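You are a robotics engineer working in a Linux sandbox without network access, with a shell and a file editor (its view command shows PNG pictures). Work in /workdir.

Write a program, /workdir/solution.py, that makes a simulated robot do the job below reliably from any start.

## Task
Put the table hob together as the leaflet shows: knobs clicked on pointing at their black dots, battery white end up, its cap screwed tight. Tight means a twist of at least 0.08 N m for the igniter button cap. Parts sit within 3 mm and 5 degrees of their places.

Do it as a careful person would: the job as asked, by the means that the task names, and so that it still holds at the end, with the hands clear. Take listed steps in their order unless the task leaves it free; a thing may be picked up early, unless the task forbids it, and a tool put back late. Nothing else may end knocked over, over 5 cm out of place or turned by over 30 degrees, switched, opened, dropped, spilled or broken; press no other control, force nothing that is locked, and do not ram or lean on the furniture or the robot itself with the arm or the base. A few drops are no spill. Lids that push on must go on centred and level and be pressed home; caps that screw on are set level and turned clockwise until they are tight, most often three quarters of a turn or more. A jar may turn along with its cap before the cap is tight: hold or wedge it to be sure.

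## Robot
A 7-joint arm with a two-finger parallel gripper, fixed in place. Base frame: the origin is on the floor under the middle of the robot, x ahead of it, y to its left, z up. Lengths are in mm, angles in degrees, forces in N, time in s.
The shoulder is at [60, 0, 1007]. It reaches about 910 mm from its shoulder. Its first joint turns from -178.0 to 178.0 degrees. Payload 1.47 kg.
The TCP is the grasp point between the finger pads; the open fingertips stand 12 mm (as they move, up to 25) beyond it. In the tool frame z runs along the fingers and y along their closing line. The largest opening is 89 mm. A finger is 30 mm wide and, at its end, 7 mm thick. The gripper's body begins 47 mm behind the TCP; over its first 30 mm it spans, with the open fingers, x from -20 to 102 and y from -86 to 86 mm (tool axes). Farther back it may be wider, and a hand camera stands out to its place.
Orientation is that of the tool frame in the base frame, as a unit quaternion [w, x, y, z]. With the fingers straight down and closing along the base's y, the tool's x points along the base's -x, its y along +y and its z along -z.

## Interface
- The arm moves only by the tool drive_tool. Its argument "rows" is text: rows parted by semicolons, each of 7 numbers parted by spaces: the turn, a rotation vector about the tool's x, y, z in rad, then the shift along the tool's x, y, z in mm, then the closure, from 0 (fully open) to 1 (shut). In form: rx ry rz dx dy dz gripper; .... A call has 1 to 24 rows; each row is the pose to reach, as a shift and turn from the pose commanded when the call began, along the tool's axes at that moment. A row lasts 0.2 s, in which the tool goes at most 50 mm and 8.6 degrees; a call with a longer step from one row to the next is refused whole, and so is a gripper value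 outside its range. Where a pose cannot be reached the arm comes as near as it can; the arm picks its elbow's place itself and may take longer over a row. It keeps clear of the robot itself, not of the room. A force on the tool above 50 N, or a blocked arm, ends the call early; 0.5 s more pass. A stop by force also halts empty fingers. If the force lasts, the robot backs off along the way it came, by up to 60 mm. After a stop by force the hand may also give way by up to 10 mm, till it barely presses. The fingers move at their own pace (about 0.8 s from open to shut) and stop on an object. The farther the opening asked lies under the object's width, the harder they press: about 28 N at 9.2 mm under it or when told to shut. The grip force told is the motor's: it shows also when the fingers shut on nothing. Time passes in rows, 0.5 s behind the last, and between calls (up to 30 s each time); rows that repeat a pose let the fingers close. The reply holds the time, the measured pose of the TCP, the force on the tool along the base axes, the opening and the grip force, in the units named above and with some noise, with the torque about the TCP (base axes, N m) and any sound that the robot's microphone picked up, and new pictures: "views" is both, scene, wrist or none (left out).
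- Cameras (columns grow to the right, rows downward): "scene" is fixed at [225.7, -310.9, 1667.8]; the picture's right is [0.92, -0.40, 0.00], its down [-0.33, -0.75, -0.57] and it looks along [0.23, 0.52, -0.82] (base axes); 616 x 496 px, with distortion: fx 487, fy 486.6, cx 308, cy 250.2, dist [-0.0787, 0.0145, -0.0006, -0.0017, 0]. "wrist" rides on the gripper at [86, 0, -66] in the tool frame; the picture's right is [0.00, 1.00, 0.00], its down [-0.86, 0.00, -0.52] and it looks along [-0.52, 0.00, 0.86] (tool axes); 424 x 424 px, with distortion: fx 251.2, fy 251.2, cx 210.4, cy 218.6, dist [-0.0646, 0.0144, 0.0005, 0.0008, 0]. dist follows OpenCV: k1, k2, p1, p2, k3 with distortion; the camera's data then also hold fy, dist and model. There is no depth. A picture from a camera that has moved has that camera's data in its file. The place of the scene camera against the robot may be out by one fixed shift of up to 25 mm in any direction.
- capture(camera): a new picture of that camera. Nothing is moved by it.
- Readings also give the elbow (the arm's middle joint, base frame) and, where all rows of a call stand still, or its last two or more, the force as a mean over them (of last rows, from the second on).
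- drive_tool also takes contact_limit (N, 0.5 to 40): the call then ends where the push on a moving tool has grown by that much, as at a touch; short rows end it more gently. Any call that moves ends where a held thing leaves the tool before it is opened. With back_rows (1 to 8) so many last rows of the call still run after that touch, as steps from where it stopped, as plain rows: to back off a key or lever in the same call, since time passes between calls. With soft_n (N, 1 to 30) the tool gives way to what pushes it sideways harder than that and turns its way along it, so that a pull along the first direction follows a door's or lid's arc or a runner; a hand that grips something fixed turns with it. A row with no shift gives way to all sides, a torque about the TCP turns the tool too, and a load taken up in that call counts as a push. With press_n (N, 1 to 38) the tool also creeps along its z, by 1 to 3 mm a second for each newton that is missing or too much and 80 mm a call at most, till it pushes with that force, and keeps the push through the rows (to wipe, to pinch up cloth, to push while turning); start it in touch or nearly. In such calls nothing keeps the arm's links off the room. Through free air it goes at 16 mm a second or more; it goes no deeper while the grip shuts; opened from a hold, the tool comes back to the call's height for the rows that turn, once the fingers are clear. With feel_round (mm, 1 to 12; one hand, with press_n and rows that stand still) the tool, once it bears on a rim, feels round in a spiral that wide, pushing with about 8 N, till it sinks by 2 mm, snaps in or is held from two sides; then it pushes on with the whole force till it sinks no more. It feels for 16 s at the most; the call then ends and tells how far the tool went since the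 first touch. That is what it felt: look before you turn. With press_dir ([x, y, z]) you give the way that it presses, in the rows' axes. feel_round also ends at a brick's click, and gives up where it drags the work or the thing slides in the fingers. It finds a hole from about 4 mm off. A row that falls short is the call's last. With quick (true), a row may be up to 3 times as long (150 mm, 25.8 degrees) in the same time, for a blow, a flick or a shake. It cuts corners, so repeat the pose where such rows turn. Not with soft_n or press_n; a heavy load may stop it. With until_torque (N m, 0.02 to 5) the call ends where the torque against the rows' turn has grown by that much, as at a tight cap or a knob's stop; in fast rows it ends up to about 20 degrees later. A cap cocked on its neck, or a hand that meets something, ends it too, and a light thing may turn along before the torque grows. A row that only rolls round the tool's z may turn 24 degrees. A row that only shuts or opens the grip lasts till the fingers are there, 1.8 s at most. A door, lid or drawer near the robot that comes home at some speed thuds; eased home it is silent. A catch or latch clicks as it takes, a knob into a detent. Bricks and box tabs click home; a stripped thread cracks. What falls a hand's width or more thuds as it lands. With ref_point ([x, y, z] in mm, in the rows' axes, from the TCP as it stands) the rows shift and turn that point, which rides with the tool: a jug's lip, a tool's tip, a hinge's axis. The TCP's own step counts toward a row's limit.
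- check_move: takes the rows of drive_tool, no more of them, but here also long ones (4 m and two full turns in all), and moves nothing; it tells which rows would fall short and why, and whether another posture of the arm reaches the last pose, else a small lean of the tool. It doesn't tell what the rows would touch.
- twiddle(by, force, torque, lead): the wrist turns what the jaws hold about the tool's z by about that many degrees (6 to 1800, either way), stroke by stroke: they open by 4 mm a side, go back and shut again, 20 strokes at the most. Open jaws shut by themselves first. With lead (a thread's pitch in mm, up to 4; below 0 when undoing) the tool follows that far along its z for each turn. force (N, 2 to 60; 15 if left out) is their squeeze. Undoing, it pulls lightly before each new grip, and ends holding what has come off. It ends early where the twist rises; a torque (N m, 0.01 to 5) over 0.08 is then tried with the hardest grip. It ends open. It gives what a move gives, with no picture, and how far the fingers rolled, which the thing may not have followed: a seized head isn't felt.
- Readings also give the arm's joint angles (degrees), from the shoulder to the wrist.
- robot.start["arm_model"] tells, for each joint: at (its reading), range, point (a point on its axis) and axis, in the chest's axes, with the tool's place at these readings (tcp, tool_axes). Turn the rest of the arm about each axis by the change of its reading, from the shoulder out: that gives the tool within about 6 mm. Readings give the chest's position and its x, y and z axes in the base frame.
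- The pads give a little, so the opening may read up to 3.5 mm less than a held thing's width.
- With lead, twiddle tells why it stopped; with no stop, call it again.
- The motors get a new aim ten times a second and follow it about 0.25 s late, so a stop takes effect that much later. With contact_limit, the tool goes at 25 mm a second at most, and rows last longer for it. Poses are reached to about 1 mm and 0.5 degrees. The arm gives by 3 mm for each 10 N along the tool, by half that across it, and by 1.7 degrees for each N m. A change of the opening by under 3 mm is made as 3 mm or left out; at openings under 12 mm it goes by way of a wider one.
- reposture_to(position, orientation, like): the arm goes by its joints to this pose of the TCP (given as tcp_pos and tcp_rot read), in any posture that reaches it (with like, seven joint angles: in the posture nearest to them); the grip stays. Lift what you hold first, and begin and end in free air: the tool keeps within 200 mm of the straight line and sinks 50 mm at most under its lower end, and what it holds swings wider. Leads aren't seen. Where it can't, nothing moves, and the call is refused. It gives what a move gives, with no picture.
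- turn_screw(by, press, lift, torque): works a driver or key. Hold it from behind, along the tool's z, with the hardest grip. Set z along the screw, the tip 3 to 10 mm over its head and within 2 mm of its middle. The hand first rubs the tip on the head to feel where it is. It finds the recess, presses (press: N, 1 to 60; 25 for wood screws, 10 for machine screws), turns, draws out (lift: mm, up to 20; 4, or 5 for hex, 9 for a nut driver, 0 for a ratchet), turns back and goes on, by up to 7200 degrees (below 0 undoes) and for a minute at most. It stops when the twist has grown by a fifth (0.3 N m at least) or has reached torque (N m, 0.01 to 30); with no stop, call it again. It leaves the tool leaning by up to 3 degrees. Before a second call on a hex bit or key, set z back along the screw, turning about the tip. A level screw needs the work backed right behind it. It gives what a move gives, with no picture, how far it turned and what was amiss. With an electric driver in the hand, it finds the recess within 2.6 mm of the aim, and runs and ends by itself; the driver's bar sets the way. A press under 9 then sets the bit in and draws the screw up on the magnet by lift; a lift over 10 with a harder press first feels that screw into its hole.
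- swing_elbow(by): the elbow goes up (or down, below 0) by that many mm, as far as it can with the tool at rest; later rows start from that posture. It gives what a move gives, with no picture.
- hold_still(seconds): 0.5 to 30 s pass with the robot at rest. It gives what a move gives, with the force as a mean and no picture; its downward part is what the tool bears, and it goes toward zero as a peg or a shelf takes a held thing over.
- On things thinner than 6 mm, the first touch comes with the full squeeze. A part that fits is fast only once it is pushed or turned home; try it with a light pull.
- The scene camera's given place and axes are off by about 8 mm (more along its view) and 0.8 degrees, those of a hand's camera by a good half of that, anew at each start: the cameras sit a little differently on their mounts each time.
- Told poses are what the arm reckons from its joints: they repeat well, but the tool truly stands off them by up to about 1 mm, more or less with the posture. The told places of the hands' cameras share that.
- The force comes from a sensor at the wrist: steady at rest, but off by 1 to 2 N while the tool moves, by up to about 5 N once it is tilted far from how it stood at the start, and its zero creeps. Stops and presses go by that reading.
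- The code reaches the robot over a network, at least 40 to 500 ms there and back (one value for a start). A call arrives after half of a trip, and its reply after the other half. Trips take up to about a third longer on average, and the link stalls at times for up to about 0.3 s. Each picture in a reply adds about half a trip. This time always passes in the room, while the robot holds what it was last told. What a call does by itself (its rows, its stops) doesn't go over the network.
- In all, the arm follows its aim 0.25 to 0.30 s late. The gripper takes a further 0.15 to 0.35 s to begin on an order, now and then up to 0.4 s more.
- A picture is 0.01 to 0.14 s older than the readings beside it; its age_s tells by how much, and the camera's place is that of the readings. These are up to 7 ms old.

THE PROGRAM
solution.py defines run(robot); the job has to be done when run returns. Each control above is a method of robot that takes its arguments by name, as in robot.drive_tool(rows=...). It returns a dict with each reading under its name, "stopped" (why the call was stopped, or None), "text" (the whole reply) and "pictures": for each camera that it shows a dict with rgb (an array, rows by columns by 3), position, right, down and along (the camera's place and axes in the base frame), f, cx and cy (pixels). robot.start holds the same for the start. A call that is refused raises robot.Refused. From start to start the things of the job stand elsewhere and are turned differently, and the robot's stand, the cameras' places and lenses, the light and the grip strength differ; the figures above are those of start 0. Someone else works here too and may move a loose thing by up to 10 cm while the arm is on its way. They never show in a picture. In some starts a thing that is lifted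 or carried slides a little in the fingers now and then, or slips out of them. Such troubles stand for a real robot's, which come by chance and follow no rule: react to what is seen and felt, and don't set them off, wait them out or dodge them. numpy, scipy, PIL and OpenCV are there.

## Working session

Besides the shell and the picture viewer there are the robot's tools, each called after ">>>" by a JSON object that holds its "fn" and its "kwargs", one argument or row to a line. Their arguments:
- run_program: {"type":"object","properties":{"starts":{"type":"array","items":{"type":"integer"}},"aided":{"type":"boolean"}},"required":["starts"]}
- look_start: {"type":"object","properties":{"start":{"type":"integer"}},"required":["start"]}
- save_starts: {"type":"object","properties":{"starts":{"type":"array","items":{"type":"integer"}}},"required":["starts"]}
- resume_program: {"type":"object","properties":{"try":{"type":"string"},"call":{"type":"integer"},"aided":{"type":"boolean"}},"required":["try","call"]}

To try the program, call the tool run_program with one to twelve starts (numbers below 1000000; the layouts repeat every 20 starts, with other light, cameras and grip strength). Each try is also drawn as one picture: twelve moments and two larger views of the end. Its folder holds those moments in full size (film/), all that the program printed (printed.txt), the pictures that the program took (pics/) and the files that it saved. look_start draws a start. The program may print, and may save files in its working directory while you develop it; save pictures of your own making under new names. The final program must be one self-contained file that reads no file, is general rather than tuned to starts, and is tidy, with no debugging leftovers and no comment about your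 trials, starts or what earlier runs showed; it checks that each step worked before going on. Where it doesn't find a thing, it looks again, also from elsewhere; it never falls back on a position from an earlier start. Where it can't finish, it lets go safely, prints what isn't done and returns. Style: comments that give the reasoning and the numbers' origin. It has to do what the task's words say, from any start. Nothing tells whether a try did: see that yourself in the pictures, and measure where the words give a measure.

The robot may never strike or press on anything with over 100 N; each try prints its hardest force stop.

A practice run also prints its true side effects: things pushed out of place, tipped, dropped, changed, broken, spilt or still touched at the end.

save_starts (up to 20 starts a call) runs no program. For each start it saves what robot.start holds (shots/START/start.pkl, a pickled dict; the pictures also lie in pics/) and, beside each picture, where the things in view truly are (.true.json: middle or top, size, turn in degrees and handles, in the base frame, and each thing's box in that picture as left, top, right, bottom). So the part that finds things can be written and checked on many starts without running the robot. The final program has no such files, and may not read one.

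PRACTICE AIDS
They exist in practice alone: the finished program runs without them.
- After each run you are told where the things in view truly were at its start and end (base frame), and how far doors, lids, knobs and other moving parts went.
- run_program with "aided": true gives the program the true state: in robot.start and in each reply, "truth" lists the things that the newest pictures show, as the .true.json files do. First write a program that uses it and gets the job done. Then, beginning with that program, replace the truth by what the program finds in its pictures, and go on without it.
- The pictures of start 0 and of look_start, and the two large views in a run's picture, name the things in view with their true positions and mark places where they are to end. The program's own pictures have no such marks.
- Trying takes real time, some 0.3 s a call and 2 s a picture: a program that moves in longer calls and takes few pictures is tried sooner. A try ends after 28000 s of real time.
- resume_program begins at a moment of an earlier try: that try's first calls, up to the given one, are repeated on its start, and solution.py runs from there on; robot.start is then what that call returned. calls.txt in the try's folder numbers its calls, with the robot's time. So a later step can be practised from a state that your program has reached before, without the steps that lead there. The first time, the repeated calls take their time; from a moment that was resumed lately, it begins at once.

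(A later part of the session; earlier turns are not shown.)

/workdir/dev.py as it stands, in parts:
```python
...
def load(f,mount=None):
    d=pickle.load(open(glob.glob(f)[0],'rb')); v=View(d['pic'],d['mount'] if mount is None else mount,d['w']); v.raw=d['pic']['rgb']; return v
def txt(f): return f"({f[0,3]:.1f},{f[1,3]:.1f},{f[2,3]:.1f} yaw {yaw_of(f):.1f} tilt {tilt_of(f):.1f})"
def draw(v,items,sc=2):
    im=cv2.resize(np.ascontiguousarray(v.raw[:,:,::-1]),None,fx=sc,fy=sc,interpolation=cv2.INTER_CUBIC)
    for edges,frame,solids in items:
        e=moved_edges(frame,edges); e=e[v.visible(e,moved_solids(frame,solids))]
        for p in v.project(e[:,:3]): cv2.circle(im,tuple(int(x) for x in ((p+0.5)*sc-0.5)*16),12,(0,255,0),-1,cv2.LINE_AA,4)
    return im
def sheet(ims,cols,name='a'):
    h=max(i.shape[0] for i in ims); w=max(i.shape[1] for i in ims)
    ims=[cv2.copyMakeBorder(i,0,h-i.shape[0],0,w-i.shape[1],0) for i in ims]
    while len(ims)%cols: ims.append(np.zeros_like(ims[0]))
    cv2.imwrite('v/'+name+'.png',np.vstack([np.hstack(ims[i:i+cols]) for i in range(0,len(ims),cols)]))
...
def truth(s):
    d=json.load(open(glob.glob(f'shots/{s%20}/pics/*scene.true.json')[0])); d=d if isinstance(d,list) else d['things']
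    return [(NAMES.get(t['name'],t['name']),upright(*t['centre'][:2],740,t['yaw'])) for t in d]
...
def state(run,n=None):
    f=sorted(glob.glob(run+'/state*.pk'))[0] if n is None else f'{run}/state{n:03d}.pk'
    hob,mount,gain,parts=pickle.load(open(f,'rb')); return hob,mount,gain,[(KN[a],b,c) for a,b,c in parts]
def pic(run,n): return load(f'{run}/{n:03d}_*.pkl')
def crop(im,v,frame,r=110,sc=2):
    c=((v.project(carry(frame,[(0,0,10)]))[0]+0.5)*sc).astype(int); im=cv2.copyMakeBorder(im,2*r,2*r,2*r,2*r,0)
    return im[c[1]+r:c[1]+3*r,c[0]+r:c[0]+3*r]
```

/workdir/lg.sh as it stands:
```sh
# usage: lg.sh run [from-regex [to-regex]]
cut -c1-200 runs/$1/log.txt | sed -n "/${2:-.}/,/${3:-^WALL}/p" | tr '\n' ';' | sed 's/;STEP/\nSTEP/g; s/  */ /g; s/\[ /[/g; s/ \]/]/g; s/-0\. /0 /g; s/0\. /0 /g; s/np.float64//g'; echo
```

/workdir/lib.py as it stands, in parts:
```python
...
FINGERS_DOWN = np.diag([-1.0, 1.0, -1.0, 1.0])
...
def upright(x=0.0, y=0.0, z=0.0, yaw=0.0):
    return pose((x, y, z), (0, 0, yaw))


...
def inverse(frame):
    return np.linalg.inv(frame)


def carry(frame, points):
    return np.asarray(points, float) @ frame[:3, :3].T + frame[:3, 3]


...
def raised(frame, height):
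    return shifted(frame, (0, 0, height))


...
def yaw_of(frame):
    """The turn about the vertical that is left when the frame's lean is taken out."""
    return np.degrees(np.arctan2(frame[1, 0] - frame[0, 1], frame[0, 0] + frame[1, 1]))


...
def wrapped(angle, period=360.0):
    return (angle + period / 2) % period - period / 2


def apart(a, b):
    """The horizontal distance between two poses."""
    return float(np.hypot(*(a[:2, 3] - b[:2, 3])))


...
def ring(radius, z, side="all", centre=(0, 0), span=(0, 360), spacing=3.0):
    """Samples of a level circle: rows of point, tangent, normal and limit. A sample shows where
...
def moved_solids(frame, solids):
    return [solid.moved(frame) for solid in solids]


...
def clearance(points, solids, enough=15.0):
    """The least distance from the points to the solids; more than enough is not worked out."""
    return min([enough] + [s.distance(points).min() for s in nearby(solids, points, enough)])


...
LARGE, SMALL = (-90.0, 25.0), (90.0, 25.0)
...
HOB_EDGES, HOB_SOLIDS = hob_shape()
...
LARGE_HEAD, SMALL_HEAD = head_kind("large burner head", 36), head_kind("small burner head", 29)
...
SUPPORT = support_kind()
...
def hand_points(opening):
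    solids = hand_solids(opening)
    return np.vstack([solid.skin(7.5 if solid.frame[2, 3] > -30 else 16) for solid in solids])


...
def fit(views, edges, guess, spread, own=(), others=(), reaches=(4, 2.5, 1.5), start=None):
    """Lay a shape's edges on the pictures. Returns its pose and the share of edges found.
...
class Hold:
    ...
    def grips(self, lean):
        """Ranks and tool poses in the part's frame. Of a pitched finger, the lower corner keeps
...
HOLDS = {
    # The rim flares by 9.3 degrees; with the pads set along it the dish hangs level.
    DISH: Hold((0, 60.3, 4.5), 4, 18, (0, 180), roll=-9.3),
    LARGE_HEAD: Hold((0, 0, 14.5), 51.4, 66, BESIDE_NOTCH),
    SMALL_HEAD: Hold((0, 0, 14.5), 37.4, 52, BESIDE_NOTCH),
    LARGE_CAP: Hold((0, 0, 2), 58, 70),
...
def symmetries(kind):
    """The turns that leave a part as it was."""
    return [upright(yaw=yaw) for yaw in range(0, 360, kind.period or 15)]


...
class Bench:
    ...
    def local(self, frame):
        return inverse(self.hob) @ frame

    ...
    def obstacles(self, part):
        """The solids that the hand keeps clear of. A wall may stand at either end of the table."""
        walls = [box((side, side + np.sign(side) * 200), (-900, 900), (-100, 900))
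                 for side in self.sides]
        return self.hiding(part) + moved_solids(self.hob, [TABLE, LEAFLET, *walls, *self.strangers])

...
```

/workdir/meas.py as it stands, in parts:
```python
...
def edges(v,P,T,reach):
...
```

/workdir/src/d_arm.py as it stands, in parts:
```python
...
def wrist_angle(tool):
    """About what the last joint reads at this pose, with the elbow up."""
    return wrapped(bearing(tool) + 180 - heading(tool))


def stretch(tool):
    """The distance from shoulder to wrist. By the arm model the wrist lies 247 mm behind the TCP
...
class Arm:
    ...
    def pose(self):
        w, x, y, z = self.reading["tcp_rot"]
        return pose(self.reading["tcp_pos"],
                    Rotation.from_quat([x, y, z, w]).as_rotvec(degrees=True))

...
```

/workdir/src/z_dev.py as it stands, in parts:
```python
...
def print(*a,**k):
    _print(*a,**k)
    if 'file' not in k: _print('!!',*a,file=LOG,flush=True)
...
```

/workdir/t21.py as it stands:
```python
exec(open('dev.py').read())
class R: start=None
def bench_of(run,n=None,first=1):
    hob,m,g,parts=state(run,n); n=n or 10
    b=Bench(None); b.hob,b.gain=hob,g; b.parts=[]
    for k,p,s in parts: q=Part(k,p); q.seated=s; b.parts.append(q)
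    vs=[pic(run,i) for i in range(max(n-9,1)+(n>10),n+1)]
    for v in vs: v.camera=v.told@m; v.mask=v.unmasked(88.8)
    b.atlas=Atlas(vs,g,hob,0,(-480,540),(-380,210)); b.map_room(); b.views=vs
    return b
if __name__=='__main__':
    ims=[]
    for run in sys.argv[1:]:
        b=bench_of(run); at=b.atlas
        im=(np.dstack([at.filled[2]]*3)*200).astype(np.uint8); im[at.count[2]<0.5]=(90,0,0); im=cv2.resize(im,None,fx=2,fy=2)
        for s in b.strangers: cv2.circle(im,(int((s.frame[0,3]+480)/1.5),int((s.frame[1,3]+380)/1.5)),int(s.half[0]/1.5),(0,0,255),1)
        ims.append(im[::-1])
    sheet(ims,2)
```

>>> {"fn": "run_program", "kwargs": {
  "starts": [7,8,9,10,11,12,13,14,15,18]
}}

```text
start 7: the program ran to its end; ended at 388 s after 209 calls; force stops 0; side effects: none; picture: runs/017_start7/film.png
truly, at the start (base frame, mm): drip dish middle [455.0, 422.0, 747.0], turned 173.0 degrees; large burner head middle [325.0, 270.0, 753.0], turned -56.0 degrees; large burner cap middle [378.0, 172.0, 747.0], turned 178.0 degrees; pan support middle [681.0, 451.0, 767.0], turned -151.0 degrees; drip dish middle [426.0, -126.0, 747.0], turned -91.0 degrees; small burner head middle [393.0, -8.0, 753.0], turned 96.0 degrees; small burner cap middle [363.0, 73.0, 747.0], turned 34.0 degrees; pan support middle [612.0, -132.0, 767.0], turned -99.0 degrees; battery middle [289.0, 117.0, 765.0], turned -75.0 degrees; hob knob middle [342.0, 481.0, 752.0], turned 162.0 degrees; hob knob middle [306.0, -67.0, 752.0], turned 26.0 degrees; igniter button cap middle [288.0, 17.0, 756.0], turned 146.0 degrees
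truly, at the end (base frame, mm): drip dish middle [581.0, 240.0, 809.0], turned 129.0 degrees; large burner head middle [581.0, 240.0, 820.0], turned -90.0 degrees; large burner cap middle [580.0, 240.0, 833.0], turned 118.0 degrees; pan support middle [683.0, 450.0, 767.0], turned -151.0 degrees; drip dish middle [581.0, 59.0, 809.0], turned -61.0 degrees; small burner head middle [581.0, 59.0, 820.0], turned -90.0 degrees; small burner cap middle [581.0, 60.0, 833.0], turned -11.0 degrees; pan support middle [612.0, -132.0, 767.0], turned -99.0 degrees; battery middle [289.0, 117.0, 765.0], turned -75.0 degrees; hob knob middle [342.0, 481.0, 752.0], turned 162.0 degrees; hob knob middle [306.0, -67.0, 752.0], turned 26.0 degrees; igniter button cap middle [288.0, 17.0, 756.0], turned 146.0 degrees; table hob middle [555.0, 150.0, 784.0], turned -90.0 degrees
left pan support: the hand cannot get at it
left pan support: the hand cannot get at it
left pan support: the hand cannot get at it
left pan support: row 1 steps farther than a row can; nothing moved
Not done: left pan support, right pan support, left knob, right knob, battery, igniter button cap

start 8: the program ran to its end; ended at 511 s after 248 calls; force stops 0; side effects: none; picture: runs/017_start8/film.png
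truly, at the start (base frame, mm): drip dish middle [476.0, 439.0, 747.0], turned -180.0 degrees; large burner head middle [429.0, 295.0, 753.0], turned 83.0 degrees; large burner cap middle [392.0, 200.0, 747.0], turned -154.0 degrees; pan support middle [650.0, 419.0, 767.0], turned -84.0 degrees; drip dish middle [455.0, -125.0, 747.0], turned 180.0 degrees; small burner head middle [430.0, 7.0, 753.0], turned -60.0 degrees; small burner cap middle [428.0, 107.0, 747.0], turned 173.0 degrees; pan support middle [616.0, -135.0, 767.0], turned -80.0 degrees; battery middle [357.0, 91.0, 765.0], turned -69.0 degrees; hob knob middle [367.0, 387.0, 752.0], turned -22.0 degrees; hob knob middle [359.0, -65.0, 752.0], turned -120.0 degrees; igniter button cap middle [352.0, 35.0, 756.0], turned 60.0 degrees
truly, at the end (base frame, mm): drip dish middle [631.0, 240.0, 809.0], turned 151.0 degrees; large burner head middle [631.0, 240.0, 820.0], turned -90.0 degrees; large burner cap middle [631.0, 241.0, 833.0], turned -140.0 degrees; pan support middle [631.0, 240.0, 829.0], turned -90.0 degrees; drip dish middle [631.0, 60.0, 809.0], turned -149.0 degrees; small burner head middle [631.0, 60.0, 820.0], turned -90.0 degrees; small burner cap middle [631.0, 60.0, 833.0], turned -172.0 degrees; pan support middle [631.0, 60.0, 829.0], turned 0.0 degrees; hob knob middle [525.0, 188.0, 816.0], turned -90.0 degrees; hob knob middle [525.0, 112.0, 816.0], turned -90.0 degrees; igniter button cap middle [525.0, 12.0, 821.0], turned 60.0 degrees; table hob middle [605.0, 150.0, 784.0], turned -90.0 degrees; leaflet middle [876.0, 108.0, 873.0], turned -91.0 degrees
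The hob is together.

start 9: the program ran to its end; ended at 441 s after 270 calls; force stops 0; side effects: none; picture: runs/017_start9/film.png
truly, at the start (base frame, mm): drip dish middle [535.0, 436.0, 747.0], turned -178.0 degrees; large burner head middle [463.0, 296.0, 753.0], turned -3.0 degrees; large burner cap middle [442.0, 191.0, 747.0], turned -172.0 degrees; pan support middle [713.0, 440.0, 767.0], turned -95.0 degrees; drip dish middle [550.0, -132.0, 747.0], turned -89.0 degrees; small burner head middle [397.0, -131.0, 753.0], turned -179.0 degrees; small burner cap middle [442.0, 105.0, 747.0], turned 162.0 degrees; pan support middle [715.0, -146.0, 767.0], turned -82.0 degrees; battery middle [387.0, 256.0, 765.0], turned 92.0 degrees; hob knob middle [402.0, 490.0, 752.0], turned -14.0 degrees; hob knob middle [412.0, -62.0, 752.0], turned -107.0 degrees; igniter button cap middle [451.0, 3.0, 756.0], turned 39.0 degrees; tap knob middle [435.0, -260.0, 755.0], turned 180.0 degrees; red index cap middle [520.0, -280.0, 748.0], turned 180.0 degrees; tap knob middle [620.0, -275.0, 755.0], turned 180.0 degrees
truly, at the end (base frame, mm): drip dish middle [682.0, 239.0, 809.0], turned 135.0 degrees; large burner head middle [681.0, 240.0, 820.0], turned -90.0 degrees; large burner cap middle [682.0, 240.0, 833.0], turned 173.0 degrees; pan support middle [682.0, 239.0, 829.0], turned -90.0 degrees; drip dish middle [681.0, 60.0, 809.0], turned -74.0 degrees; pan support middle [681.0, 59.0, 829.0], turned 0.0 degrees; battery middle [387.0, 256.0, 765.0], turned 92.0 degrees; hob knob middle [402.0, 490.0, 752.0], turned -14.0 degrees; hob knob middle [575.0, 188.0, 816.0], turned -90.0 degrees; igniter button cap middle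 [451.0, 3.0, 756.0], turned 39.0 degrees; table hob middle [655.0, 150.0, 784.0], turned -90.0 degrees; leaflet middle [918.0, 222.0, 873.0], turned -92.0 degrees
truly, parts that move: light switch rocker turns from -7 (shut) to 7 (open) degrees: -7 at the start, -7 to -7 on the way, -7 at the end
right drip dish: it is not where it was seen
right knob: the hand cannot get at it
right knob: the hand cannot get at it
right knob: the hand cannot get at it
right knob: the hand cannot get at it
Not done: right knob, battery, igniter button cap

start 10: the program ran to its end; ended at 596 s after 278 calls; force stops 0; side effects: none; picture: runs/017_start10/film.png
truly, at the start (base frame, mm): drip dish middle [364.0, 335.0, 747.0], turned 70.0 degrees; large burner head middle [375.0, 134.0, 753.0], turned -111.0 degrees; large burner cap middle [339.0, 23.0, 747.0], turned 172.0 degrees; pan support middle [581.0, 274.0, 767.0], turned 6.0 degrees; drip dish middle [407.0, -264.0, 747.0], turned 177.0 degrees; small burner head middle [367.0, -138.0, 753.0], turned -175.0 degrees; small burner cap middle [375.0, -50.0, 747.0], turned 180.0 degrees; pan support middle [690.0, -283.0, 767.0], turned -100.0 degrees; battery middle [271.0, -26.0, 765.0], turned 44.0 degrees; hob knob middle [307.0, 201.0, 752.0], turned -54.0 degrees; hob knob middle [279.0, -195.0, 752.0], turned -11.0 degrees; igniter button cap middle [284.0, -98.0, 756.0], turned -33.0 degrees; table hob middle [555.0, 0.0, 784.0], turned -90.0 degrees; leaflet middle [785.0, 29.0, 873.0], turned -90.0 degrees; tap knob middle [335.0, -410.0, 755.0], turned 180.0 degrees; tap knob middle [520.0, -425.0, 755.0], turned 180.0 degrees
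truly, at the end (base frame, mm): drip dish middle [581.0, 90.0, 809.0], turned 27.0 degrees; large burner head middle [580.0, 90.0, 820.0], turned -90.0 degrees; large burner cap middle [580.0, 90.0, 833.0], turned -158.0 degrees; pan support middle [580.0, 90.0, 829.0], turned 90.0 degrees; drip dish middle [581.0, -91.0, 809.0], turned -151.0 degrees; small burner head middle [581.0, -90.0, 820.0], turned -90.0 degrees; small burner cap middle [581.0, -90.0, 833.0], turned -120.0 degrees; pan support middle [581.0, -92.0, 829.0], turned 0.0 degrees; hob knob middle [475.0, 38.0, 816.0], turned -91.0 degrees; hob knob middle [475.0, -38.0, 816.0], turned -90.0 degrees; igniter button cap middle [475.0, -138.0, 821.0], turned -25.0 degrees; table hob middle [555.0, 0.0, 784.0], turned -90.0 degrees; leaflet middle [785.0, 29.0, 873.0], turned -90.0 degrees
left pan support: it slipped out
The hob is together.

start 11: the program ran to its end; ended at 591 s after 324 calls; force stops 0; side effects: none; picture: runs/017_start11/film.png
truly, at the start (base frame, mm): drip dish middle [356.0, 414.0, 747.0], turned 97.0 degrees; large burner head middle [355.0, 212.0, 753.0], turned -2.0 degrees; large burner cap middle [371.0, 123.0, 747.0], turned -177.0 degrees; pan support middle [601.0, 417.0, 767.0], turned -123.0 degrees; drip dish middle [402.0, -170.0, 747.0], turned 180.0 degrees; small burner head middle [377.0, -46.0, 753.0], turned -69.0 degrees; small burner cap middle [337.0, 37.0, 747.0], turned -168.0 degrees; pan support middle [579.0, -202.0, 767.0], turned -104.0 degrees; battery middle [313.0, 132.0, 765.0], turned 118.0 degrees; hob knob middle [302.0, 297.0, 752.0], turned -60.0 degrees; hob knob middle [293.0, -184.0, 752.0], turned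 93.0 degrees; igniter button cap middle [299.0, -82.0, 756.0], turned -32.0 degrees; table hob middle [555.0, 100.0, 784.0], turned -90.0 degrees
truly, at the end (base frame, mm): drip dish middle [581.0, 189.0, 809.0], turned 68.0 degrees; large burner head middle [580.0, 190.0, 820.0], turned -90.0 degrees; large burner cap middle [581.0, 190.0, 833.0], turned -147.0 degrees; pan support middle [581.0, 189.0, 829.0], turned -90.0 degrees; drip dish middle [581.0, 9.0, 809.0], turned -150.0 degrees; small burner head middle [581.0, 10.0, 820.0], turned -90.0 degrees; small burner cap middle [581.0, 10.0, 833.0], turned 176.0 degrees; pan support middle [581.0, 10.0, 829.0], turned 0.0 degrees; hob knob middle [475.0, 138.0, 816.0], turned -90.0 degrees; hob knob middle [475.0, 62.0, 816.0], turned -90.0 degrees; igniter button cap middle [475.0, -38.0, 821.0], turned -17.0 degrees; table hob middle [555.0, 100.0, 784.0], turned -90.0 degrees
large burner head: the knob beside it is not where it was seen
large burner head: the knob beside it is not where it was seen
large burner head: the knob beside it is not where it was seen
The hob is together.

start 12: the program ran to its end; ended at 504 s after 241 calls; force stops 0; side effects: none; picture: runs/017_start12/film.png
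truly, at the start (base frame, mm): drip dish middle [515.0, 330.0, 747.0], turned -170.0 degrees; large burner head middle [440.0, 190.0, 753.0], turned -10.0 degrees; large burner cap middle [436.0, 81.0, 747.0], turned 180.0 degrees; pan support middle [691.0, 331.0, 767.0], turned -93.0 degrees; drip dish middle [557.0, -255.0, 747.0], turned -174.0 degrees; small burner head middle [437.0, -94.0, 753.0], turned -87.0 degrees; small burner cap middle [488.0, -3.0, 747.0], turned -116.0 degrees; pan support middle [756.0, -249.0, 767.0], turned -103.0 degrees; battery middle [391.0, 1.0, 765.0], turned 140.0 degrees; hob knob middle [391.0, 307.0, 752.0], turned -85.0 degrees; hob knob middle [388.0, -194.0, 752.0], turned 136.0 degrees; igniter button cap middle [373.0, -65.0, 756.0], turned -80.0 degrees; table hob middle [655.0, 50.0, 784.0], turned -90.0 degrees
truly, at the end (base frame, mm): drip dish middle [681.0, 140.0, 809.0], turned 145.0 degrees; large burner head middle [680.0, 140.0, 820.0], turned -90.0 degrees; large burner cap middle [680.0, 141.0, 833.0], turned -150.0 degrees; pan support middle [681.0, 140.0, 829.0], turned -90.0 degrees; drip dish middle [681.0, -40.0, 809.0], turned -159.0 degrees; small burner head middle [680.0, -40.0, 820.0], turned -90.0 degrees; small burner cap middle [680.0, -39.0, 833.0], turned -101.0 degrees; pan support middle [680.0, -39.0, 829.0], turned -90.0 degrees; hob knob middle [575.0, 88.0, 816.0], turned -90.0 degrees; hob knob middle [575.0, 12.0, 816.0], turned -90.0 degrees; igniter button cap middle [575.0, -88.0, 821.0], turned -81.0 degrees; table hob middle [655.0, 50.0, 784.0], turned -90.0 degrees; leaflet middle [912.0, 96.0, 873.0], turned -93.0 degrees
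The hob is together.

start 13: the program ran to its end; ended at 522 s after 271 calls; force stops 0; side effects: none; picture: runs/017_start13/film.png
truly, at the start (base frame, mm): drip dish middle [337.0, 347.0, 747.0], turned -68.0 degrees; large burner head middle [368.0, 198.0, 753.0], turned -118.0 degrees; large burner cap middle [369.0, 92.0, 747.0], turned 175.0 degrees; pan support middle [629.0, 347.0, 767.0], turned -160.0 degrees; drip dish middle [420.0, -228.0, 747.0], turned 176.0 degrees; small burner head middle [379.0, -95.0, 753.0], turned -8.0 degrees; small burner cap middle [364.0, 15.0, 747.0], turned -169.0 degrees; pan support middle [596.0, -235.0, 767.0], turned -22.0 degrees; battery middle [266.0, 163.0, 765.0], turned -12.0 degrees; hob knob middle [280.0, 220.0, 752.0], turned 17.0 degrees; hob knob middle [306.0, -184.0, 752.0], turned -148.0 degrees; igniter button cap middle [297.0, 34.0, 756.0], turned -159.0 degrees; table hob middle [555.0, 50.0, 784.0], turned -90.0 degrees; tap knob middle [520.0, -375.0, 755.0], turned 180.0 degrees; red index cap middle [420.0, -380.0, 748.0], turned 180.0 degrees; tap knob middle [335.0, -360.0, 755.0], turned 180.0 degrees
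truly, at the end (base frame, mm): drip dish middle [580.0, 139.0, 809.0], turned -96.0 degrees; large burner head middle [581.0, 140.0, 820.0], turned -90.0 degrees; large burner cap middle [581.0, 139.0, 833.0], turned 159.0 degrees; pan support middle [580.0, 140.0, 829.0], turned -180.0 degrees; drip dish middle [581.0, -40.0, 809.0], turned -153.0 degrees; small burner head middle [581.0, -40.0, 820.0], turned -89.0 degrees; small burner cap middle [581.0, -40.0, 833.0], turned -139.0 degrees; pan support middle [581.0, -40.0, 829.0], turned 0.0 degrees; hob knob middle [475.0, 88.0, 816.0], turned -90.0 degrees; hob knob middle [475.0, 12.0, 816.0], turned -90.0 degrees; igniter button cap middle [475.0, -88.0, 821.0], turned 171.0 degrees; table hob middle [555.0, 50.0, 784.0], turned -90.0 degrees
right pan support: it slipped out
The hob is together.

start 14: the program ran to its end; ended at 439 s after 234 calls; force stops 0; side effects: none; picture: runs/017_start14/film.png
truly, at the start (base frame, mm): drip dish middle [375.0, 397.0, 747.0], turned -71.0 degrees; large burner head middle [373.0, 245.0, 753.0], turned -127.0 degrees; large burner cap middle [334.0, 129.0, 747.0], turned 176.0 degrees; pan support middle [552.0, 381.0, 767.0], turned -1.0 degrees; drip dish middle [408.0, -178.0, 747.0], turned 178.0 degrees; small burner head middle [385.0, -53.0, 753.0], turned -68.0 degrees; small burner cap middle [382.0, 42.0, 747.0], turned 167.0 degrees; pan support middle [578.0, -180.0, 767.0], turned 84.0 degrees; battery middle [327.0, 53.0, 765.0], turned -119.0 degrees; hob knob middle [267.0, 270.0, 752.0], turned -145.0 degrees; hob knob middle [287.0, -154.0, 752.0], turned -65.0 degrees; igniter button cap middle [280.0, -22.0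, 756.0], turned 140.0 degrees
truly, at the end (base frame, mm): drip dish middle [581.0, 190.0, 809.0], turned -100.0 degrees; large burner head middle [580.0, 190.0, 820.0], turned -91.0 degrees; large burner cap middle [580.0, 190.0, 833.0], turned 162.0 degrees; pan support middle [581.0, 190.0, 829.0], turned 0.0 degrees; drip dish middle [581.0, 10.0, 809.0], turned -152.0 degrees; small burner head middle [580.0, 10.0, 820.0], turned -90.0 degrees; small burner cap middle [580.0, 10.0, 833.0], turned 167.0 degrees; pan support middle [580.0, 10.0, 829.0], turned -180.0 degrees; hob knob middle [475.0, 138.0, 816.0], turned -90.0 degrees; hob knob middle [475.0, 62.0, 816.0], turned -90.0 degrees; igniter button cap middle [475.0, -38.0, 821.0], turned 140.0 degrees; table hob middle [555.0, 100.0, 784.0], turned -90.0 degrees; leaflet middle [813.0, 50.0, 873.0], turned -92.0 degrees
The hob is together.

start 15: the program ran to its end; ended at 621 s after 364 calls; force stops 0; side effects: none; picture: runs/017_start15/film.png
truly, at the start (base frame, mm): drip dish middle [409.0, 473.0, 747.0], turned 178.0 degrees; large burner head middle [373.0, 338.0, 753.0], turned -115.0 degrees; large burner cap middle [380.0, 234.0, 747.0], turned -160.0 degrees; pan support middle [591.0, 491.0, 767.0], turned 41.0 degrees; drip dish middle [463.0, -92.0, 747.0], turned 147.0 degrees; small burner head middle [287.0, 110.0, 753.0], turned 180.0 degrees; small burner cap middle [364.0, 103.0, 747.0], turned -162.0 degrees; pan support middle [685.0, -101.0, 767.0], turned -85.0 degrees; battery middle [324.0, 175.0, 765.0], turned 93.0 degrees; hob knob middle [307.0, 360.0, 752.0], turned -92.0 degrees; hob knob middle [333.0, 21.0, 752.0], turned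 -98.0 degrees; igniter button cap middle [337.0, -90.0, 756.0], turned -162.0 degrees; table hob middle [555.0, 200.0, 784.0], turned -90.0 degrees; leaflet middle [830.0, 232.0, 873.0], turned -90.0 degrees
truly, at the end (base frame, mm): drip dish middle [581.0, 289.0, 809.0], turned 149.0 degrees; large burner head middle [581.0, 289.0, 820.0], turned -90.0 degrees; large burner cap middle [580.0, 289.0, 833.0], turned 170.0 degrees; pan support middle [580.0, 290.0, 829.0], turned 0.0 degrees; drip dish middle [581.0, 109.0, 809.0], turned 162.0 degrees; small burner head middle [581.0, 109.0, 820.0], turned -91.0 degrees; small burner cap middle [581.0, 109.0, 833.0], turned -151.0 degrees; pan support middle [580.0, 108.0, 829.0], turned 0.0 degrees; battery middle [335.0, 161.0, 747.0], turned 56.0 degrees; hob knob middle [475.0, 238.0, 816.0], turned -90.0 degrees; hob knob middle [475.0, 162.0, 816.0], turned -90.0 degrees; igniter button cap middle [337.0, -90.0, 756.0], turned -162.0 degrees; table hob middle [555.0, 199.0, 784.0], turned -90.0 degrees
small burner head: it does not go into its place
small burner cap: it slipped out
battery: it slipped out
battery: the hand cannot get at it
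battery: the hand cannot get at it
battery: the hand cannot get at it
Not done: battery, igniter button cap

start 18: the program ran to its end; ended at 543 s after 262 calls; force stops 0; side effects: none; picture: runs/017_start18/film.png
truly, at the start (base frame, mm): drip dish middle [443.0, 434.0, 747.0], turned 82.0 degrees; large burner head middle [473.0, 288.0, 753.0], turned -115.0 degrees; large burner cap middle [485.0, 185.0, 747.0], turned -177.0 degrees; pan support middle [656.0, 424.0, 767.0], turned -94.0 degrees; drip dish middle [568.0, -138.0, 747.0], turned -170.0 degrees; small burner head middle [489.0, -3.0, 753.0], turned -75.0 degrees; small burner cap middle [492.0, 107.0, 747.0], turned -167.0 degrees; pan support middle [767.0, -157.0, 767.0], turned -65.0 degrees; battery middle [418.0, 106.0, 765.0], turned -170.0 degrees; hob knob middle [382.0, 261.0, 752.0], turned 46.0 degrees; hob knob middle [405.0, -107.0, 752.0], turned 23.0 degrees; igniter button cap middle [408.0, 4.0, 756.0], turned -57.0 degrees; table hob middle [655.0, 150.0, 784.0], turned -90.0 degrees; tap knob middle [435.0, -260.0, 755.0], turned 180.0 degrees
truly, at the end (base frame, mm): drip dish middle [681.0, 239.0, 809.0], turned 37.0 degrees; large burner head middle [681.0, 240.0, 820.0], turned -90.0 degrees; large burner cap middle [680.0, 240.0, 833.0], turned -177.0 degrees; pan support middle [680.0, 239.0, 829.0], turned -90.0 degrees; drip dish middle [681.0, 60.0, 809.0], turned -154.0 degrees; small burner head middle [681.0, 59.0, 820.0], turned -90.0 degrees; small burner cap middle [680.0, 60.0, 833.0], turned 178.0 degrees; pan support middle [680.0, 60.0, 829.0], turned 0.0 degrees; hob knob middle [575.0, 188.0, 816.0], turned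 -90.0 degrees; hob knob middle [575.0, 112.0, 816.0], turned -90.0 degrees; igniter button cap middle [575.0, 12.0, 821.0], turned -57.0 degrees; table hob middle [655.0, 150.0, 784.0], turned -90.0 degrees; leaflet middle [900.0, 223.0, 873.0], turned -86.0 degrees
truly, parts that move: light switch rocker turns from -7 (shut) to 7 (open) degrees: -7 at the start, -7 to -7 on the way, -7 at the end
left knob: it is not where it was seen
The hob is together.
```

```bash
cd /workdir; cat > sm.py <<'E'
import sys,re,glob
# prints only what is out of the ordinary in each run's log
for run in sorted(sum((glob.glob('runs/'+a+'*') for a in sys.argv[1:]),[]),key=lambda r:(r.split('_')[0],int(r.split('start')[1]))):
    log=open(run+'/log.txt').read(); out=[]
    for blk in log.split('STEP ')[1:]:
        L=blk.split('\n'); odd=[]
        for l in L[1:]:
            l=re.sub(r' +',' ',l).replace('[ ','[').replace(' ]',']').strip(); n=re.match(r'(\[\d+\] )?',l).group(); m=l[len(n):]; v=[float(x) for x in re.findall(r'-?\d+\.?\d*',m)]
            k=m.split(' ')[0]
            if k=='!!' and 'together' not in m and 'Not done' not in m or k in('SLIP','short','feel','set','DROP','turn') or k=='HEARD' and 'snap' not in m: odd.append(l[:70])
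            elif k=='look' and (v[3]<0.72 or max(map(abs,v[:3]))>2): odd.append(l)
            elif k=='held' and (v[6]<0.6 or max(map(abs,v[:6]))>2.5): odd.append(l)
            elif k=='confirm' and (v[2]<0.6 or v[0]>1.7 or v[1]>2): odd.append(l)
            elif k=='gripped' and v[2]>12: odd.append(l)
            elif k=='push' and v[0]>30: odd.append(l)
            elif k=='PARTS' and 'missing []' not in m: odd.append(m[m.index('missing'):])
        if odd: out.append('  '+L[0]+': '+'; '.join(odd))
    tw=re.findall(r'twist (\[.*\])',log); st=re.findall(r'stroke (\d+)',log)
    print(run[5:],'OK' if 'together' in log else 'FAIL',re.findall(r'WALL (\d+ cpu \d+)',log),'strokes',sum(map(int,st)),len(tw),tw[-1:]); print('\n'.join(out))
E
python sm.py 017 | cut -c1-420
```

```text
017_start7 FAIL ['258 cpu 21'] strokes 0 0 []
  left pan support 0 223.8: !! left pan support: the hand cannot get at it
  left pan support 1 229.0: !! left pan support: the hand cannot get at it
  left pan support 2 273.1: !! left pan support: the hand cannot get at it
  left pan support 3 312.2: [58] look [1.1 2.4 -0.1] 0.78 8; gripped 6.0 45 38; !! left pan support: row 1 steps farther than a row can; nothing moved
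017_start8 OK ['430 cpu 11'] strokes 1079 4 ['[0.24, 0.17, 0.14]']
  left knob 0 292.5: set [0.5 10.9 0.4 0.1]; feel stopped in row 3: it sank and bears again, or is held from two si
  right knob 0 330.2: set [0.7 10.5 0.2 0.1]; feel stopped in row 3: it sank and bears again, or is held from two si
017_start9 FAIL ['312 cpu 21'] strokes 0 0 []
  left drip dish 0 30.2: confirm [1.9 0.] 0.82 0
  right drip dish 0 70.9: [15] look [-0.6 -0.6 0.] 0.6 0; !! right drip dish: it is not where it was seen
  right drip dish 1 87.3: [26] held [-0.7 -0.3 -3.9 -1.1 -2. -0.6] 0.88
  right knob 0 331.3: !! right knob: the hand cannot get at it
  right knob 1 336.2: !! right knob: the hand cannot get at it
  right knob 2 369.5: !! right knob: the hand cannot get at it
  right knob 3 403.2: !! right knob: the hand cannot get at it
017_start10 OK ['502 cpu 17'] strokes 1084 3 ['[0.38, 0.3, 0.27]']
  left drip dish 0 37.8: set [0.7 1.8 1.4 0.]
  left pan support 0 235.0: SLIP at [546.0, 204.3, 918.3] 250.6; !! left pan support: it slipped out
  right knob 0 398.1: set [0.2 9.9 0.3 0.]; feel stopped in row 3: it sank and bears again, or is held from two si
  battery 0 436.6: confirm [1.9 0.] 1.0 0
017_start11 OK ['491 cpu 31'] strokes 1079 7 ['[0.29, 0.18, 0.16]']
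  large burner head 0 103.8: !! large burner head: the knob beside it is not where it was seen
  large burner head 1 114.0: !! large burner head: the knob beside it is not where it was seen
  large burner head 2 162.8: !! large burner head: the knob beside it is not where it was seen
017_start12 OK ['407 cpu 12'] strokes 1086 5 ['[0.31, 0.3, 0.18]']

017_start13 OK ['442 cpu 16'] strokes 1079 1 ['[0.29, 0.26, 0.19]']
  small burner head 0 132.6: [21] look [-0.1 0.4 2.6] 0.8 8; [22] held [-0.1 0.5 0.6 0.1 -0.1 -3.1] 0.76
  left pan support 0 221.2: [32] held [-1.4 -1.1 -2.6 -1.9 2. 0.1] 0.97
  right pan support 0 250.5: SLIP at [574.0, -184.0, 915.2] 265.5; !! right pan support: it slipped out
  left knob 0 331.5: [48] look [-1.4 3.9 0.1] 0.68 8; [49] held [-3.6 -0.5 1. -0. 0.2 -0.4] 0.98
017_start14 OK ['369 cpu 11'] strokes 1079 3 ['[0.28, 0.15, 0.12]']

017_start15 FAIL ['497 cpu 28'] strokes 0 0 []
  small burner head 0 121.7: [22] held [-1.3 0.1 0.2 0. 3.8 -0.] 0.87; set [1.4 10.6 3.7 0.]; feel stopped in row 3: it sank and bears again, or is held from two si; [23] held [2. 0. 1.3 0.1 -3.7 0.] 0.97; set [2.6 9.8 1.3 1.9]; set [0.5 11.8 0.1 0.2]; feel stopped in row 3: it sank and bears again, or is held from two si; set [5.5 9.5 1.1 1.6]; set [0.4 11.9 0.3 0.2]; feel stopped in row 3: it sank and bears again, 
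  small burner cap 0 299.6: SLIP at [363.4, 102.8, 873.5] 313.1; !! small burner cap: it slipped out
  right pan support 0 402.4: [63] look [-0.1 1.1 0.] 0.64 8
  right knob 0 455.8: set [0.5 9.9 0.3 0.]; feel stopped in row 3: it sank and bears again, or is held from two si
  battery 0 490.7: SLIP at [435.1, 92.3, 879.9] 503.2; !! battery: it slipped out
  battery 1 507.7: !! battery: the hand cannot get at it
  battery 2 545.5: !! battery: the hand cannot get at it
  battery 3 579.1: !! battery: the hand cannot get at it
017_start18 OK ['429 cpu 11'] strokes 1079 1 ['[0.28, 0.22, 0.16]']
  left knob 0 277.1: [35] look [4.1 0.1 4.2] 0.03 8; !! left knob: it is not where it was seen
  left knob 1 289.5: set [0.8 10.6 0.3 0.3]; feel stopped in row 3: it sank and bears again, or is held from two si
```

```bash
cd /workdir; sh lg.sh 017_start15 'STEP small burner head 0' 'STEP large burner cap' | cut -c1-1500; for r in 017_start7 017_start9; do grep -A1 PARTS runs/$r/log.txt | head -2 | cut -c1-600; done; ls runs/017_start7/*.pkl | tail -5; python show.py a 4 1 runs/017_start15/021_*.pkl runs/017_start15/023_*.pkl runs/017_start9/015_*.pkl runs/017_start11/019_*.pkl runs/017_start7/058_*.pkl runs/017_start7/002_*.pkl runs/017_start9/003_*.pkl runs/017_start13/048_*.pkl 2>&1 | tail -3; cat show.py | head -20
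```

```text
STEP small burner head 0 121.7;[20] look [-0.2 0.3 0.] 0.92 0;gripped 38.0 -90 0;carry 126;[21] held [0 0 0.3 0 -0.2 -0.] 0.85;hob [-0.4 -0.4] 0.75;lower 10.3 [-0.5, -0.2, 1.8] True;lower 10.5 [-0.4, -0.2, 1.4] True;[22] held [-1.3 0.1 0.2 0 3.8 -0.] 0.87;set [1.4 10.6 3.7 0.];feel stopped in row 3: it sank and bears again, or is held from two sides; the commanded pose is now the measured one;lower 8.5 [-0.4, -0.8, 1.3] True;[23] held [2. 0 1.3 0.1 -3.7 0.] 0.97;set [2.6 9.8 1.3 1.9];[24] held [-0.2 -0.1 -0.2 0 0.2 -0.] 0.87;hob [0 0.] 0.83;lower 12.1 [0.1, -0.4, 1.1] True;lower 11.8 [-0.5, -0.1, 0.8] True;[25] held [0 0 0 0 0.3 -0.] 0.9;set [0.5 11.8 0.1 0.2];feel stopped in row 3: it sank and bears again, or is held from two sides; the commanded pose is now the measured one;lower 9.5 [-0.3, -0.1, 1.0] True;[26] held [-0.3 0 0 0 0.1 0.] 0.93;set [5.5 9.5 1.1 1.6];[27] held [-0.1 0 -0.1 0 0.1 0.] 0.87;hob [0.2 -0.1] 0.86;lower 12.1 [-0.6, -0.1, 1.1] True;lower 11.9 [-0.4, -0.2, 0.7] True;[28] held [0 0 0 0 0.1 -0.] 0.88;set [0.4 11.9 0.3 0.2];feel stopped in row 3: it sank and bears again, or is held from two sides; the commanded pose is now the measured one;lower 9.4 [-0.7, -0.5, 1.4] True;[29] held [-0.1 0 0 0 0 -0.] 0.95;set [3.7 9.4 0.7 2.1];!! small burner head: it does not go into its place;carry 125;lower 0.8 [-0.3, -0.4, 0.4] True
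STEP small burner head 1 212.0;PARTS 38 hob [555.7 199.3 740.2] -90.0 mount [1.2 -0.8 2.5 0.6 0.4 0.3] sides ((-387.0), (540.0)) strangers 4 missing []; [('small b', 96, -192, 0, 0), ('large b', -35, -175, 0, 0), ('igniter', 290, -218, 0, 0), ('knob', -160, -248, 0, 0), ('knob', 180, -222, 0, 0), ('small b', 88, -268, 0, 0), ('pan sup', 301, 130, ;[39] look [0 0 0.] 0.96 0;gripped 38.0 -90 0;carry 127;[40] held [-0.1 0.6 0.2 -0.1 -0.2 -0.] 0.81;hob [-0.4 -0.4] 0.79;[41] held [0.1 0 0.1 0 -0.2 0.] 0.79;hob [0.2 -0.6] 0.83;lower 0.5 [-0.8, -0.1, 1.5] True;[42] hob [-0.1 -0.2] 0.99;confirm [1. 0.] 0.77 0
STEP large burner cap 0 275.8;
[1] PARTS 10 hob [555.4 149.6 739.5] -90.0 mount [ -2.8   1.2 -10.8   0.1   0.   -0. ] sides (np.float64(-387.0), np.float64(540.0)) strangers 5 missing []
    [('small b', 77, -191, 0, 0), ('large b', -22, -177, 0, 0), ('igniter', 132, -266, 0, 0), ('knob', -331, -214, 0, 0), ('knob', 217, -248, 0, 0), ('large b', -120, -230, 0, 0), ('drip di', 276, -128, 0, 0), ('small b', 158, -162, 0, 0), ('drip di', -272, -101, 0, 0), ('battery', 33, -267, 0, 0), ('pan sup', -302, 126, 0, 0), ('pan sup', 282, 58, 0, 0)]
[1] PARTS 10 hob [656.7 148.7 740.3] -90.1 mount [-0.2  1.   8.4  0.3 -0.  -0.2] sides (np.float64(-387.0), np.float64(540.0)) strangers 5 missing []
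    [('small b', 45, -213, 0, 0), ('large b', -41, -213, 0, 0), ('igniter', 147, -204, 0, 0), ('knob', -340, -253, 0, 0), ('small b', 281, -258, 0, 0), ('knob', 212, -243, 0, 0), ('drip di', 283, -105, 0, 0), ('drip di', -287, -119, 0, 0), ('large b', -146, -192, 0, 0), ('pan sup', -290, 58, 0, 0), ('pan sup', 296, 60, 0, 0), ('battery', -106, -268, 0, 0)]
runs/017_start7/054_tour.pkl
runs/017_start7/055_tour.pkl
runs/017_start7/056_tour.pkl
runs/017_start7/057_tour.pkl
runs/017_start7/058_look_at.pkl
import sys,pickle,cv2,numpy as np
# show.py out cols scale files...
out,cols,sc=sys.argv[1],int(sys.argv[2]),float(sys.argv[3])
ims=[]
for f in sys.argv[4:]:
    crop=None
    if ':' in f: f,c=f.split(':'); crop=list(map(int,c.split(',')))
    im=pickle.load(open(f,'rb'))['pic']['rgb'][:,:,::-1] if f.endswith('pkl') else cv2.imread(f)
    if crop: im=im[crop[1]:crop[3],crop[0]:crop[2]]
    im=cv2.resize(np.ascontiguousarray(im),None,fx=sc,fy=sc,interpolation=cv2.INTER_CUBIC)
    cv2.putText(im,f.split('/')[-1][:-4],(4,14),0,0.5,(0,0,255),1)
    ims.append(im)
h=max(i.shape[0] for i in ims); w=max(i.shape[1] for i in ims)
ims=[cv2.copyMakeBorder(i,0,h-i.shape[0],0,w-i.shape[1],0) for i in ims]
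while len(ims)%cols: ims.append(np.zeros_like(ims[0]))
cv2.imwrite('v/'+out+'.png',np.vstack([np.hstack(ims[i:i+cols]) for i in range(0,len(ims),cols)]))
```

View /workdir/v/a.png

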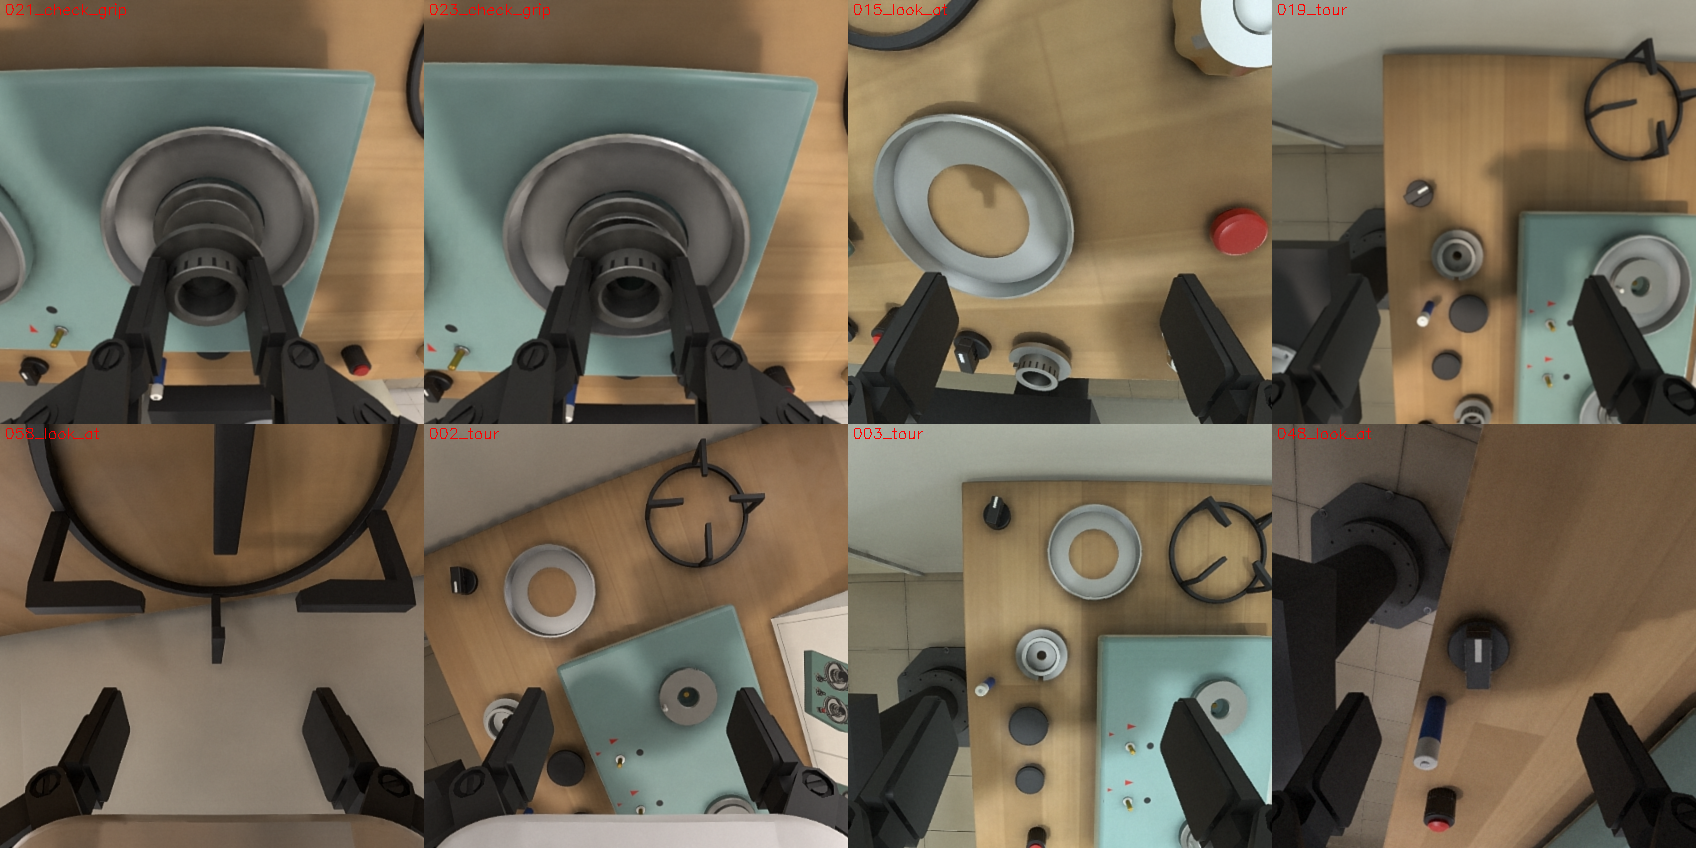

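```bash
cd /workdir; cat > t22.py <<'E'
exec(open('t21.py').read().split("if __name__")[0])
for run in sorted(glob.glob('runs/01[67]_*')):
    hob,m,g,parts=state(run); T=truth(int(run.split('start')[1])); o=[]
    for k,p,_ in parts:
        if k.period and k is not SUPPORT:
            kk,tf=min(T,key=lambda t:apart(t[1],p)); o.append(f"{k.name[:5]} {wrapped(yaw_of(p)-yaw_of(tf),k.period):.1f}")
    print(run[5:],sorted(o),end=' | ')
b=bench_of('runs/017_start7'); part=[p for p in b.parts if p.kind is SUPPORT and b.local(p.pose)[0,3]<0][0]; sol=b.obstacles(part); h=HOLDS[SUPPORT]; pts=hand_points(h.opening)
print()
for lean in (0,10,20,30):
    for r,grip in h.grips(lean):
        o=[]
        for t in symmetries(SUPPORT):
            tool=part.pose@t@grip; o.append(f"{stretch(tool):.0f}/{stretch(raised(tool,90)):.0f}/{wrist_angle(tool):.0f}/{clearance(carry(tool,pts),sol,10):.0f}")
        print(lean,r,round(grip[0,2],2),o)
print(b.arm, pickle.load(open('shots/7/start.pkl','rb'))['arm_model'])
E
python t22.py
```

```text
016_start2 ['knob 0.1', 'knob 0.3', 'large -0.6', 'small -0.9'] | 016_start3 ['knob -0.2', 'knob -1.5', 'large 1.1', 'small -1.1'] | 016_start5 ['knob -0.4', 'knob 0.2', 'large 0.4', 'small -0.3'] | 016_start6 ['knob 0.1', 'knob 0.8', 'large 0.3', 'small 0.3'] | 017_start10 ['knob 0.0', 'knob 0.5', 'large -0.5', 'small -0.2'] | 017_start11 ['knob -12.8', 'knob 0.8', 'large -0.1', 'small -0.0'] | 017_start12 ['knob 0.1', 'knob 0.7', 'large -0.2', 'small -0.0'] | 017_start13 ['knob -0.5', 'knob 0.8', 'large -0.2', 'small 0.6'] | 017_start14 ['knob -0.2', 'knob 0.9', 'large 0.8', 'small 0.1'] | 017_start15 ['knob 0.4', 'knob 0.8', 'large -0.4', 'small 0.9'] | 017_start18 ['knob -0.3', 'knob 1.0', 'large -0.6', 'small 0.6'] | 017_start7 ['knob -0.2', 'knob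 -0.5', 'large -0.7', 'small -0.2'] | 017_start8 ['knob -0.5', 'knob -0.8', 'large 1.1', 'small -0.1'] | 017_start9 ['knob -0.5', 'knob 0.3', 'large 0.1', 'small 0.6'] | 
0 0 0.0 ['728/738/-131/-22', '737/746/144/-30', '660/671/55/7', '651/661/-41/-15']
0 1 0.0 ['728/738/49/-22', '737/746/-36/-81', '660/671/-125/7', '651/661/139/-15']
10 0 0.12 ['698/707/-131/-14', '699/708/144/-14', '689/700/55/3', '688/699/-41/-13']
10 0 -0.12 ['761/771/-132/-32', '777/787/144/-62', '634/644/55/-1', '616/626/-41/-10']
10 1 -0.12 ['761/771/48/-32', '777/787/-36/-99', '634/644/-125/-1', '616/626/139/-10']
10 1 0.12 ['698/707/49/-16', '699/708/-36/-66', '689/700/-125/9', '688/699/139/-13']
20 0 0.24 ['671/678/-131/-6', '666/672/144/4', '719/730/54/-1', '726/737/-41/-12']
20 0 -0.24 ['795/805/-132/-46', '817/827/144/-100', '611/619/56/-9', '585/592/-42/-7']
20 1 -0.24 ['795/805/48/-46', '817/827/-36/-100', '611/619/-124/-9', '585/592/138/-7']
20 1 0.24 ['671/678/49/-12', '666/672/-36/-49', '719/730/-126/10', '726/737/139/-11']
30 0 -0.35 ['829/838/-132/-60', '858/866/145/-100', '592/598/56/-17', '558/562/-42/-5']
30 0 0.35 ['648/652/-131/-3', '636/640/144/3', '750/759/54/-5', '764/774/-40/-50']
30 1 0.35 ['648/652/49/-6', '636/640/-36/-29', '750/759/-126/2', '764/774/140/-50']
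30 1 -0.35 ['829/838/48/-60', '858/866/-35/-100', '592/598/-124/-17', '558/562/138/-15']
None {'at': [81.24, -16.78, 0.13, 124.51, 0.17, 72.22, -98.76], 'range': [[-175.0, 175.0], [-116.0, 118.0], [-175.0, 175.0], [-3.0, 181.0], [-175.0, 175.0], [-95.0, 178.0], [-175.0, 175.0]], 'point': [[60.0, 0.0, 0.0], [60.0, 0.0, 0.0], [47.1, -83.6, 280.5], [54.7, -33.9, 295.7], [107.2, 312.0, 265.2], [107.2, 312.0, 265.2], [118.5, 387.2, 168.3]], 'axis': [[0.0, 0.0, 1.0], [-0.9883, 0.1522, 0.0], [-0.044, -0.2854, 0.9574], [-0.9887, 0.1502, -0.0006], [0.1432, 0.9417, -0.3045], [-0.9885, 0.151, 0.0022], [-0.002, 0.0013, -1.0]], 'slides': [False, False, False, False, False, False, False], 'tcp': [118.2, 387.4, 18.5], 'tool_axes': [[-1.0, -0.0012, 0.002], [-0.0012, 1.0, 0.0013], [-0.002, 0.0013, -1.0]]}
```

```bash
cd /workdir; cat > t23.py <<'E'
exec(open('dev.py').read())
run='runs/017_start15'
for n in (10,38):
    hob,m,g,parts=state(run,n); print([txt(p) for k,p,_ in parts if k is SMALL_HEAD])
ims=[]
for n,z in ((21,28),(25,11.9),(40,28),(41,28),(42,0)):
    v=pic(run,n); seat=hob@upright(*SMALL,67.3+z); hid=moved_solids(seat,SMALL_HEAD.solids)
    h,s=fit([v],HOB_EDGES,hob,(1,1,0,0,0,.05),HOB_SOLIDS,hid); f,s2=fit([v],SMALL_HEAD.edges,seat,(3,3,3,1,1,0),SMALL_HEAD.solids)
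    print(n,txt(inverse(h)@f),round(s,2),round(s2,2),txt(v.tool@FINGERS_DOWN))
    if n in(25,42): ims.append(crop(draw(v,[(SMALL_HEAD.edges[::2],f,SMALL_HEAD.solids),(HOB_EDGES[::2],h,HOB_SOLIDS)],3),v,f,250,3))
v=pic(run,33); ims.append(crop(draw(v,[(HOB_EDGES[::2],hob,HOB_SOLIDS),(ring(2.5,87.5,centre=(90,25-22.95)),hob,[])],6),v,hob@upright(*SMALL,66),250,6))
sheet(ims,3)
E
python t23.py
```

```text
['(287.7,110.2,740.2 yaw -179.1 tilt 0.0)']
['(287.5,111.8,740.2 yaw 167.9 tilt 0.0)']
21 (89.8,25.4,95.5 yaw 0.0 tilt 0.5) 0.76 0.83 (580.9,109.2,874.1 yaw -179.8 tilt 0.2)
25 (89.6,26.0,79.0 yaw 0.0 tilt 0.8) 0.78 0.9 (580.9,109.5,856.7 yaw -179.9 tilt 0.4)
40 (88.3,25.3,95.4 yaw 0.0 tilt 0.7) 0.8 0.82 (580.8,111.0,874.2 yaw -179.9 tilt 0.4)
41 (90.2,24.6,95.0 yaw 0.0 tilt 0.7) 0.83 0.79 (580.7,108.6,873.8 yaw -179.9 tilt 0.2)
42 (90.1,26.8,68.8 yaw -0.0 tilt 0.3) 0.91 0.76 (581.7,109.3,905.2 yaw -179.9 tilt 0.4)
```

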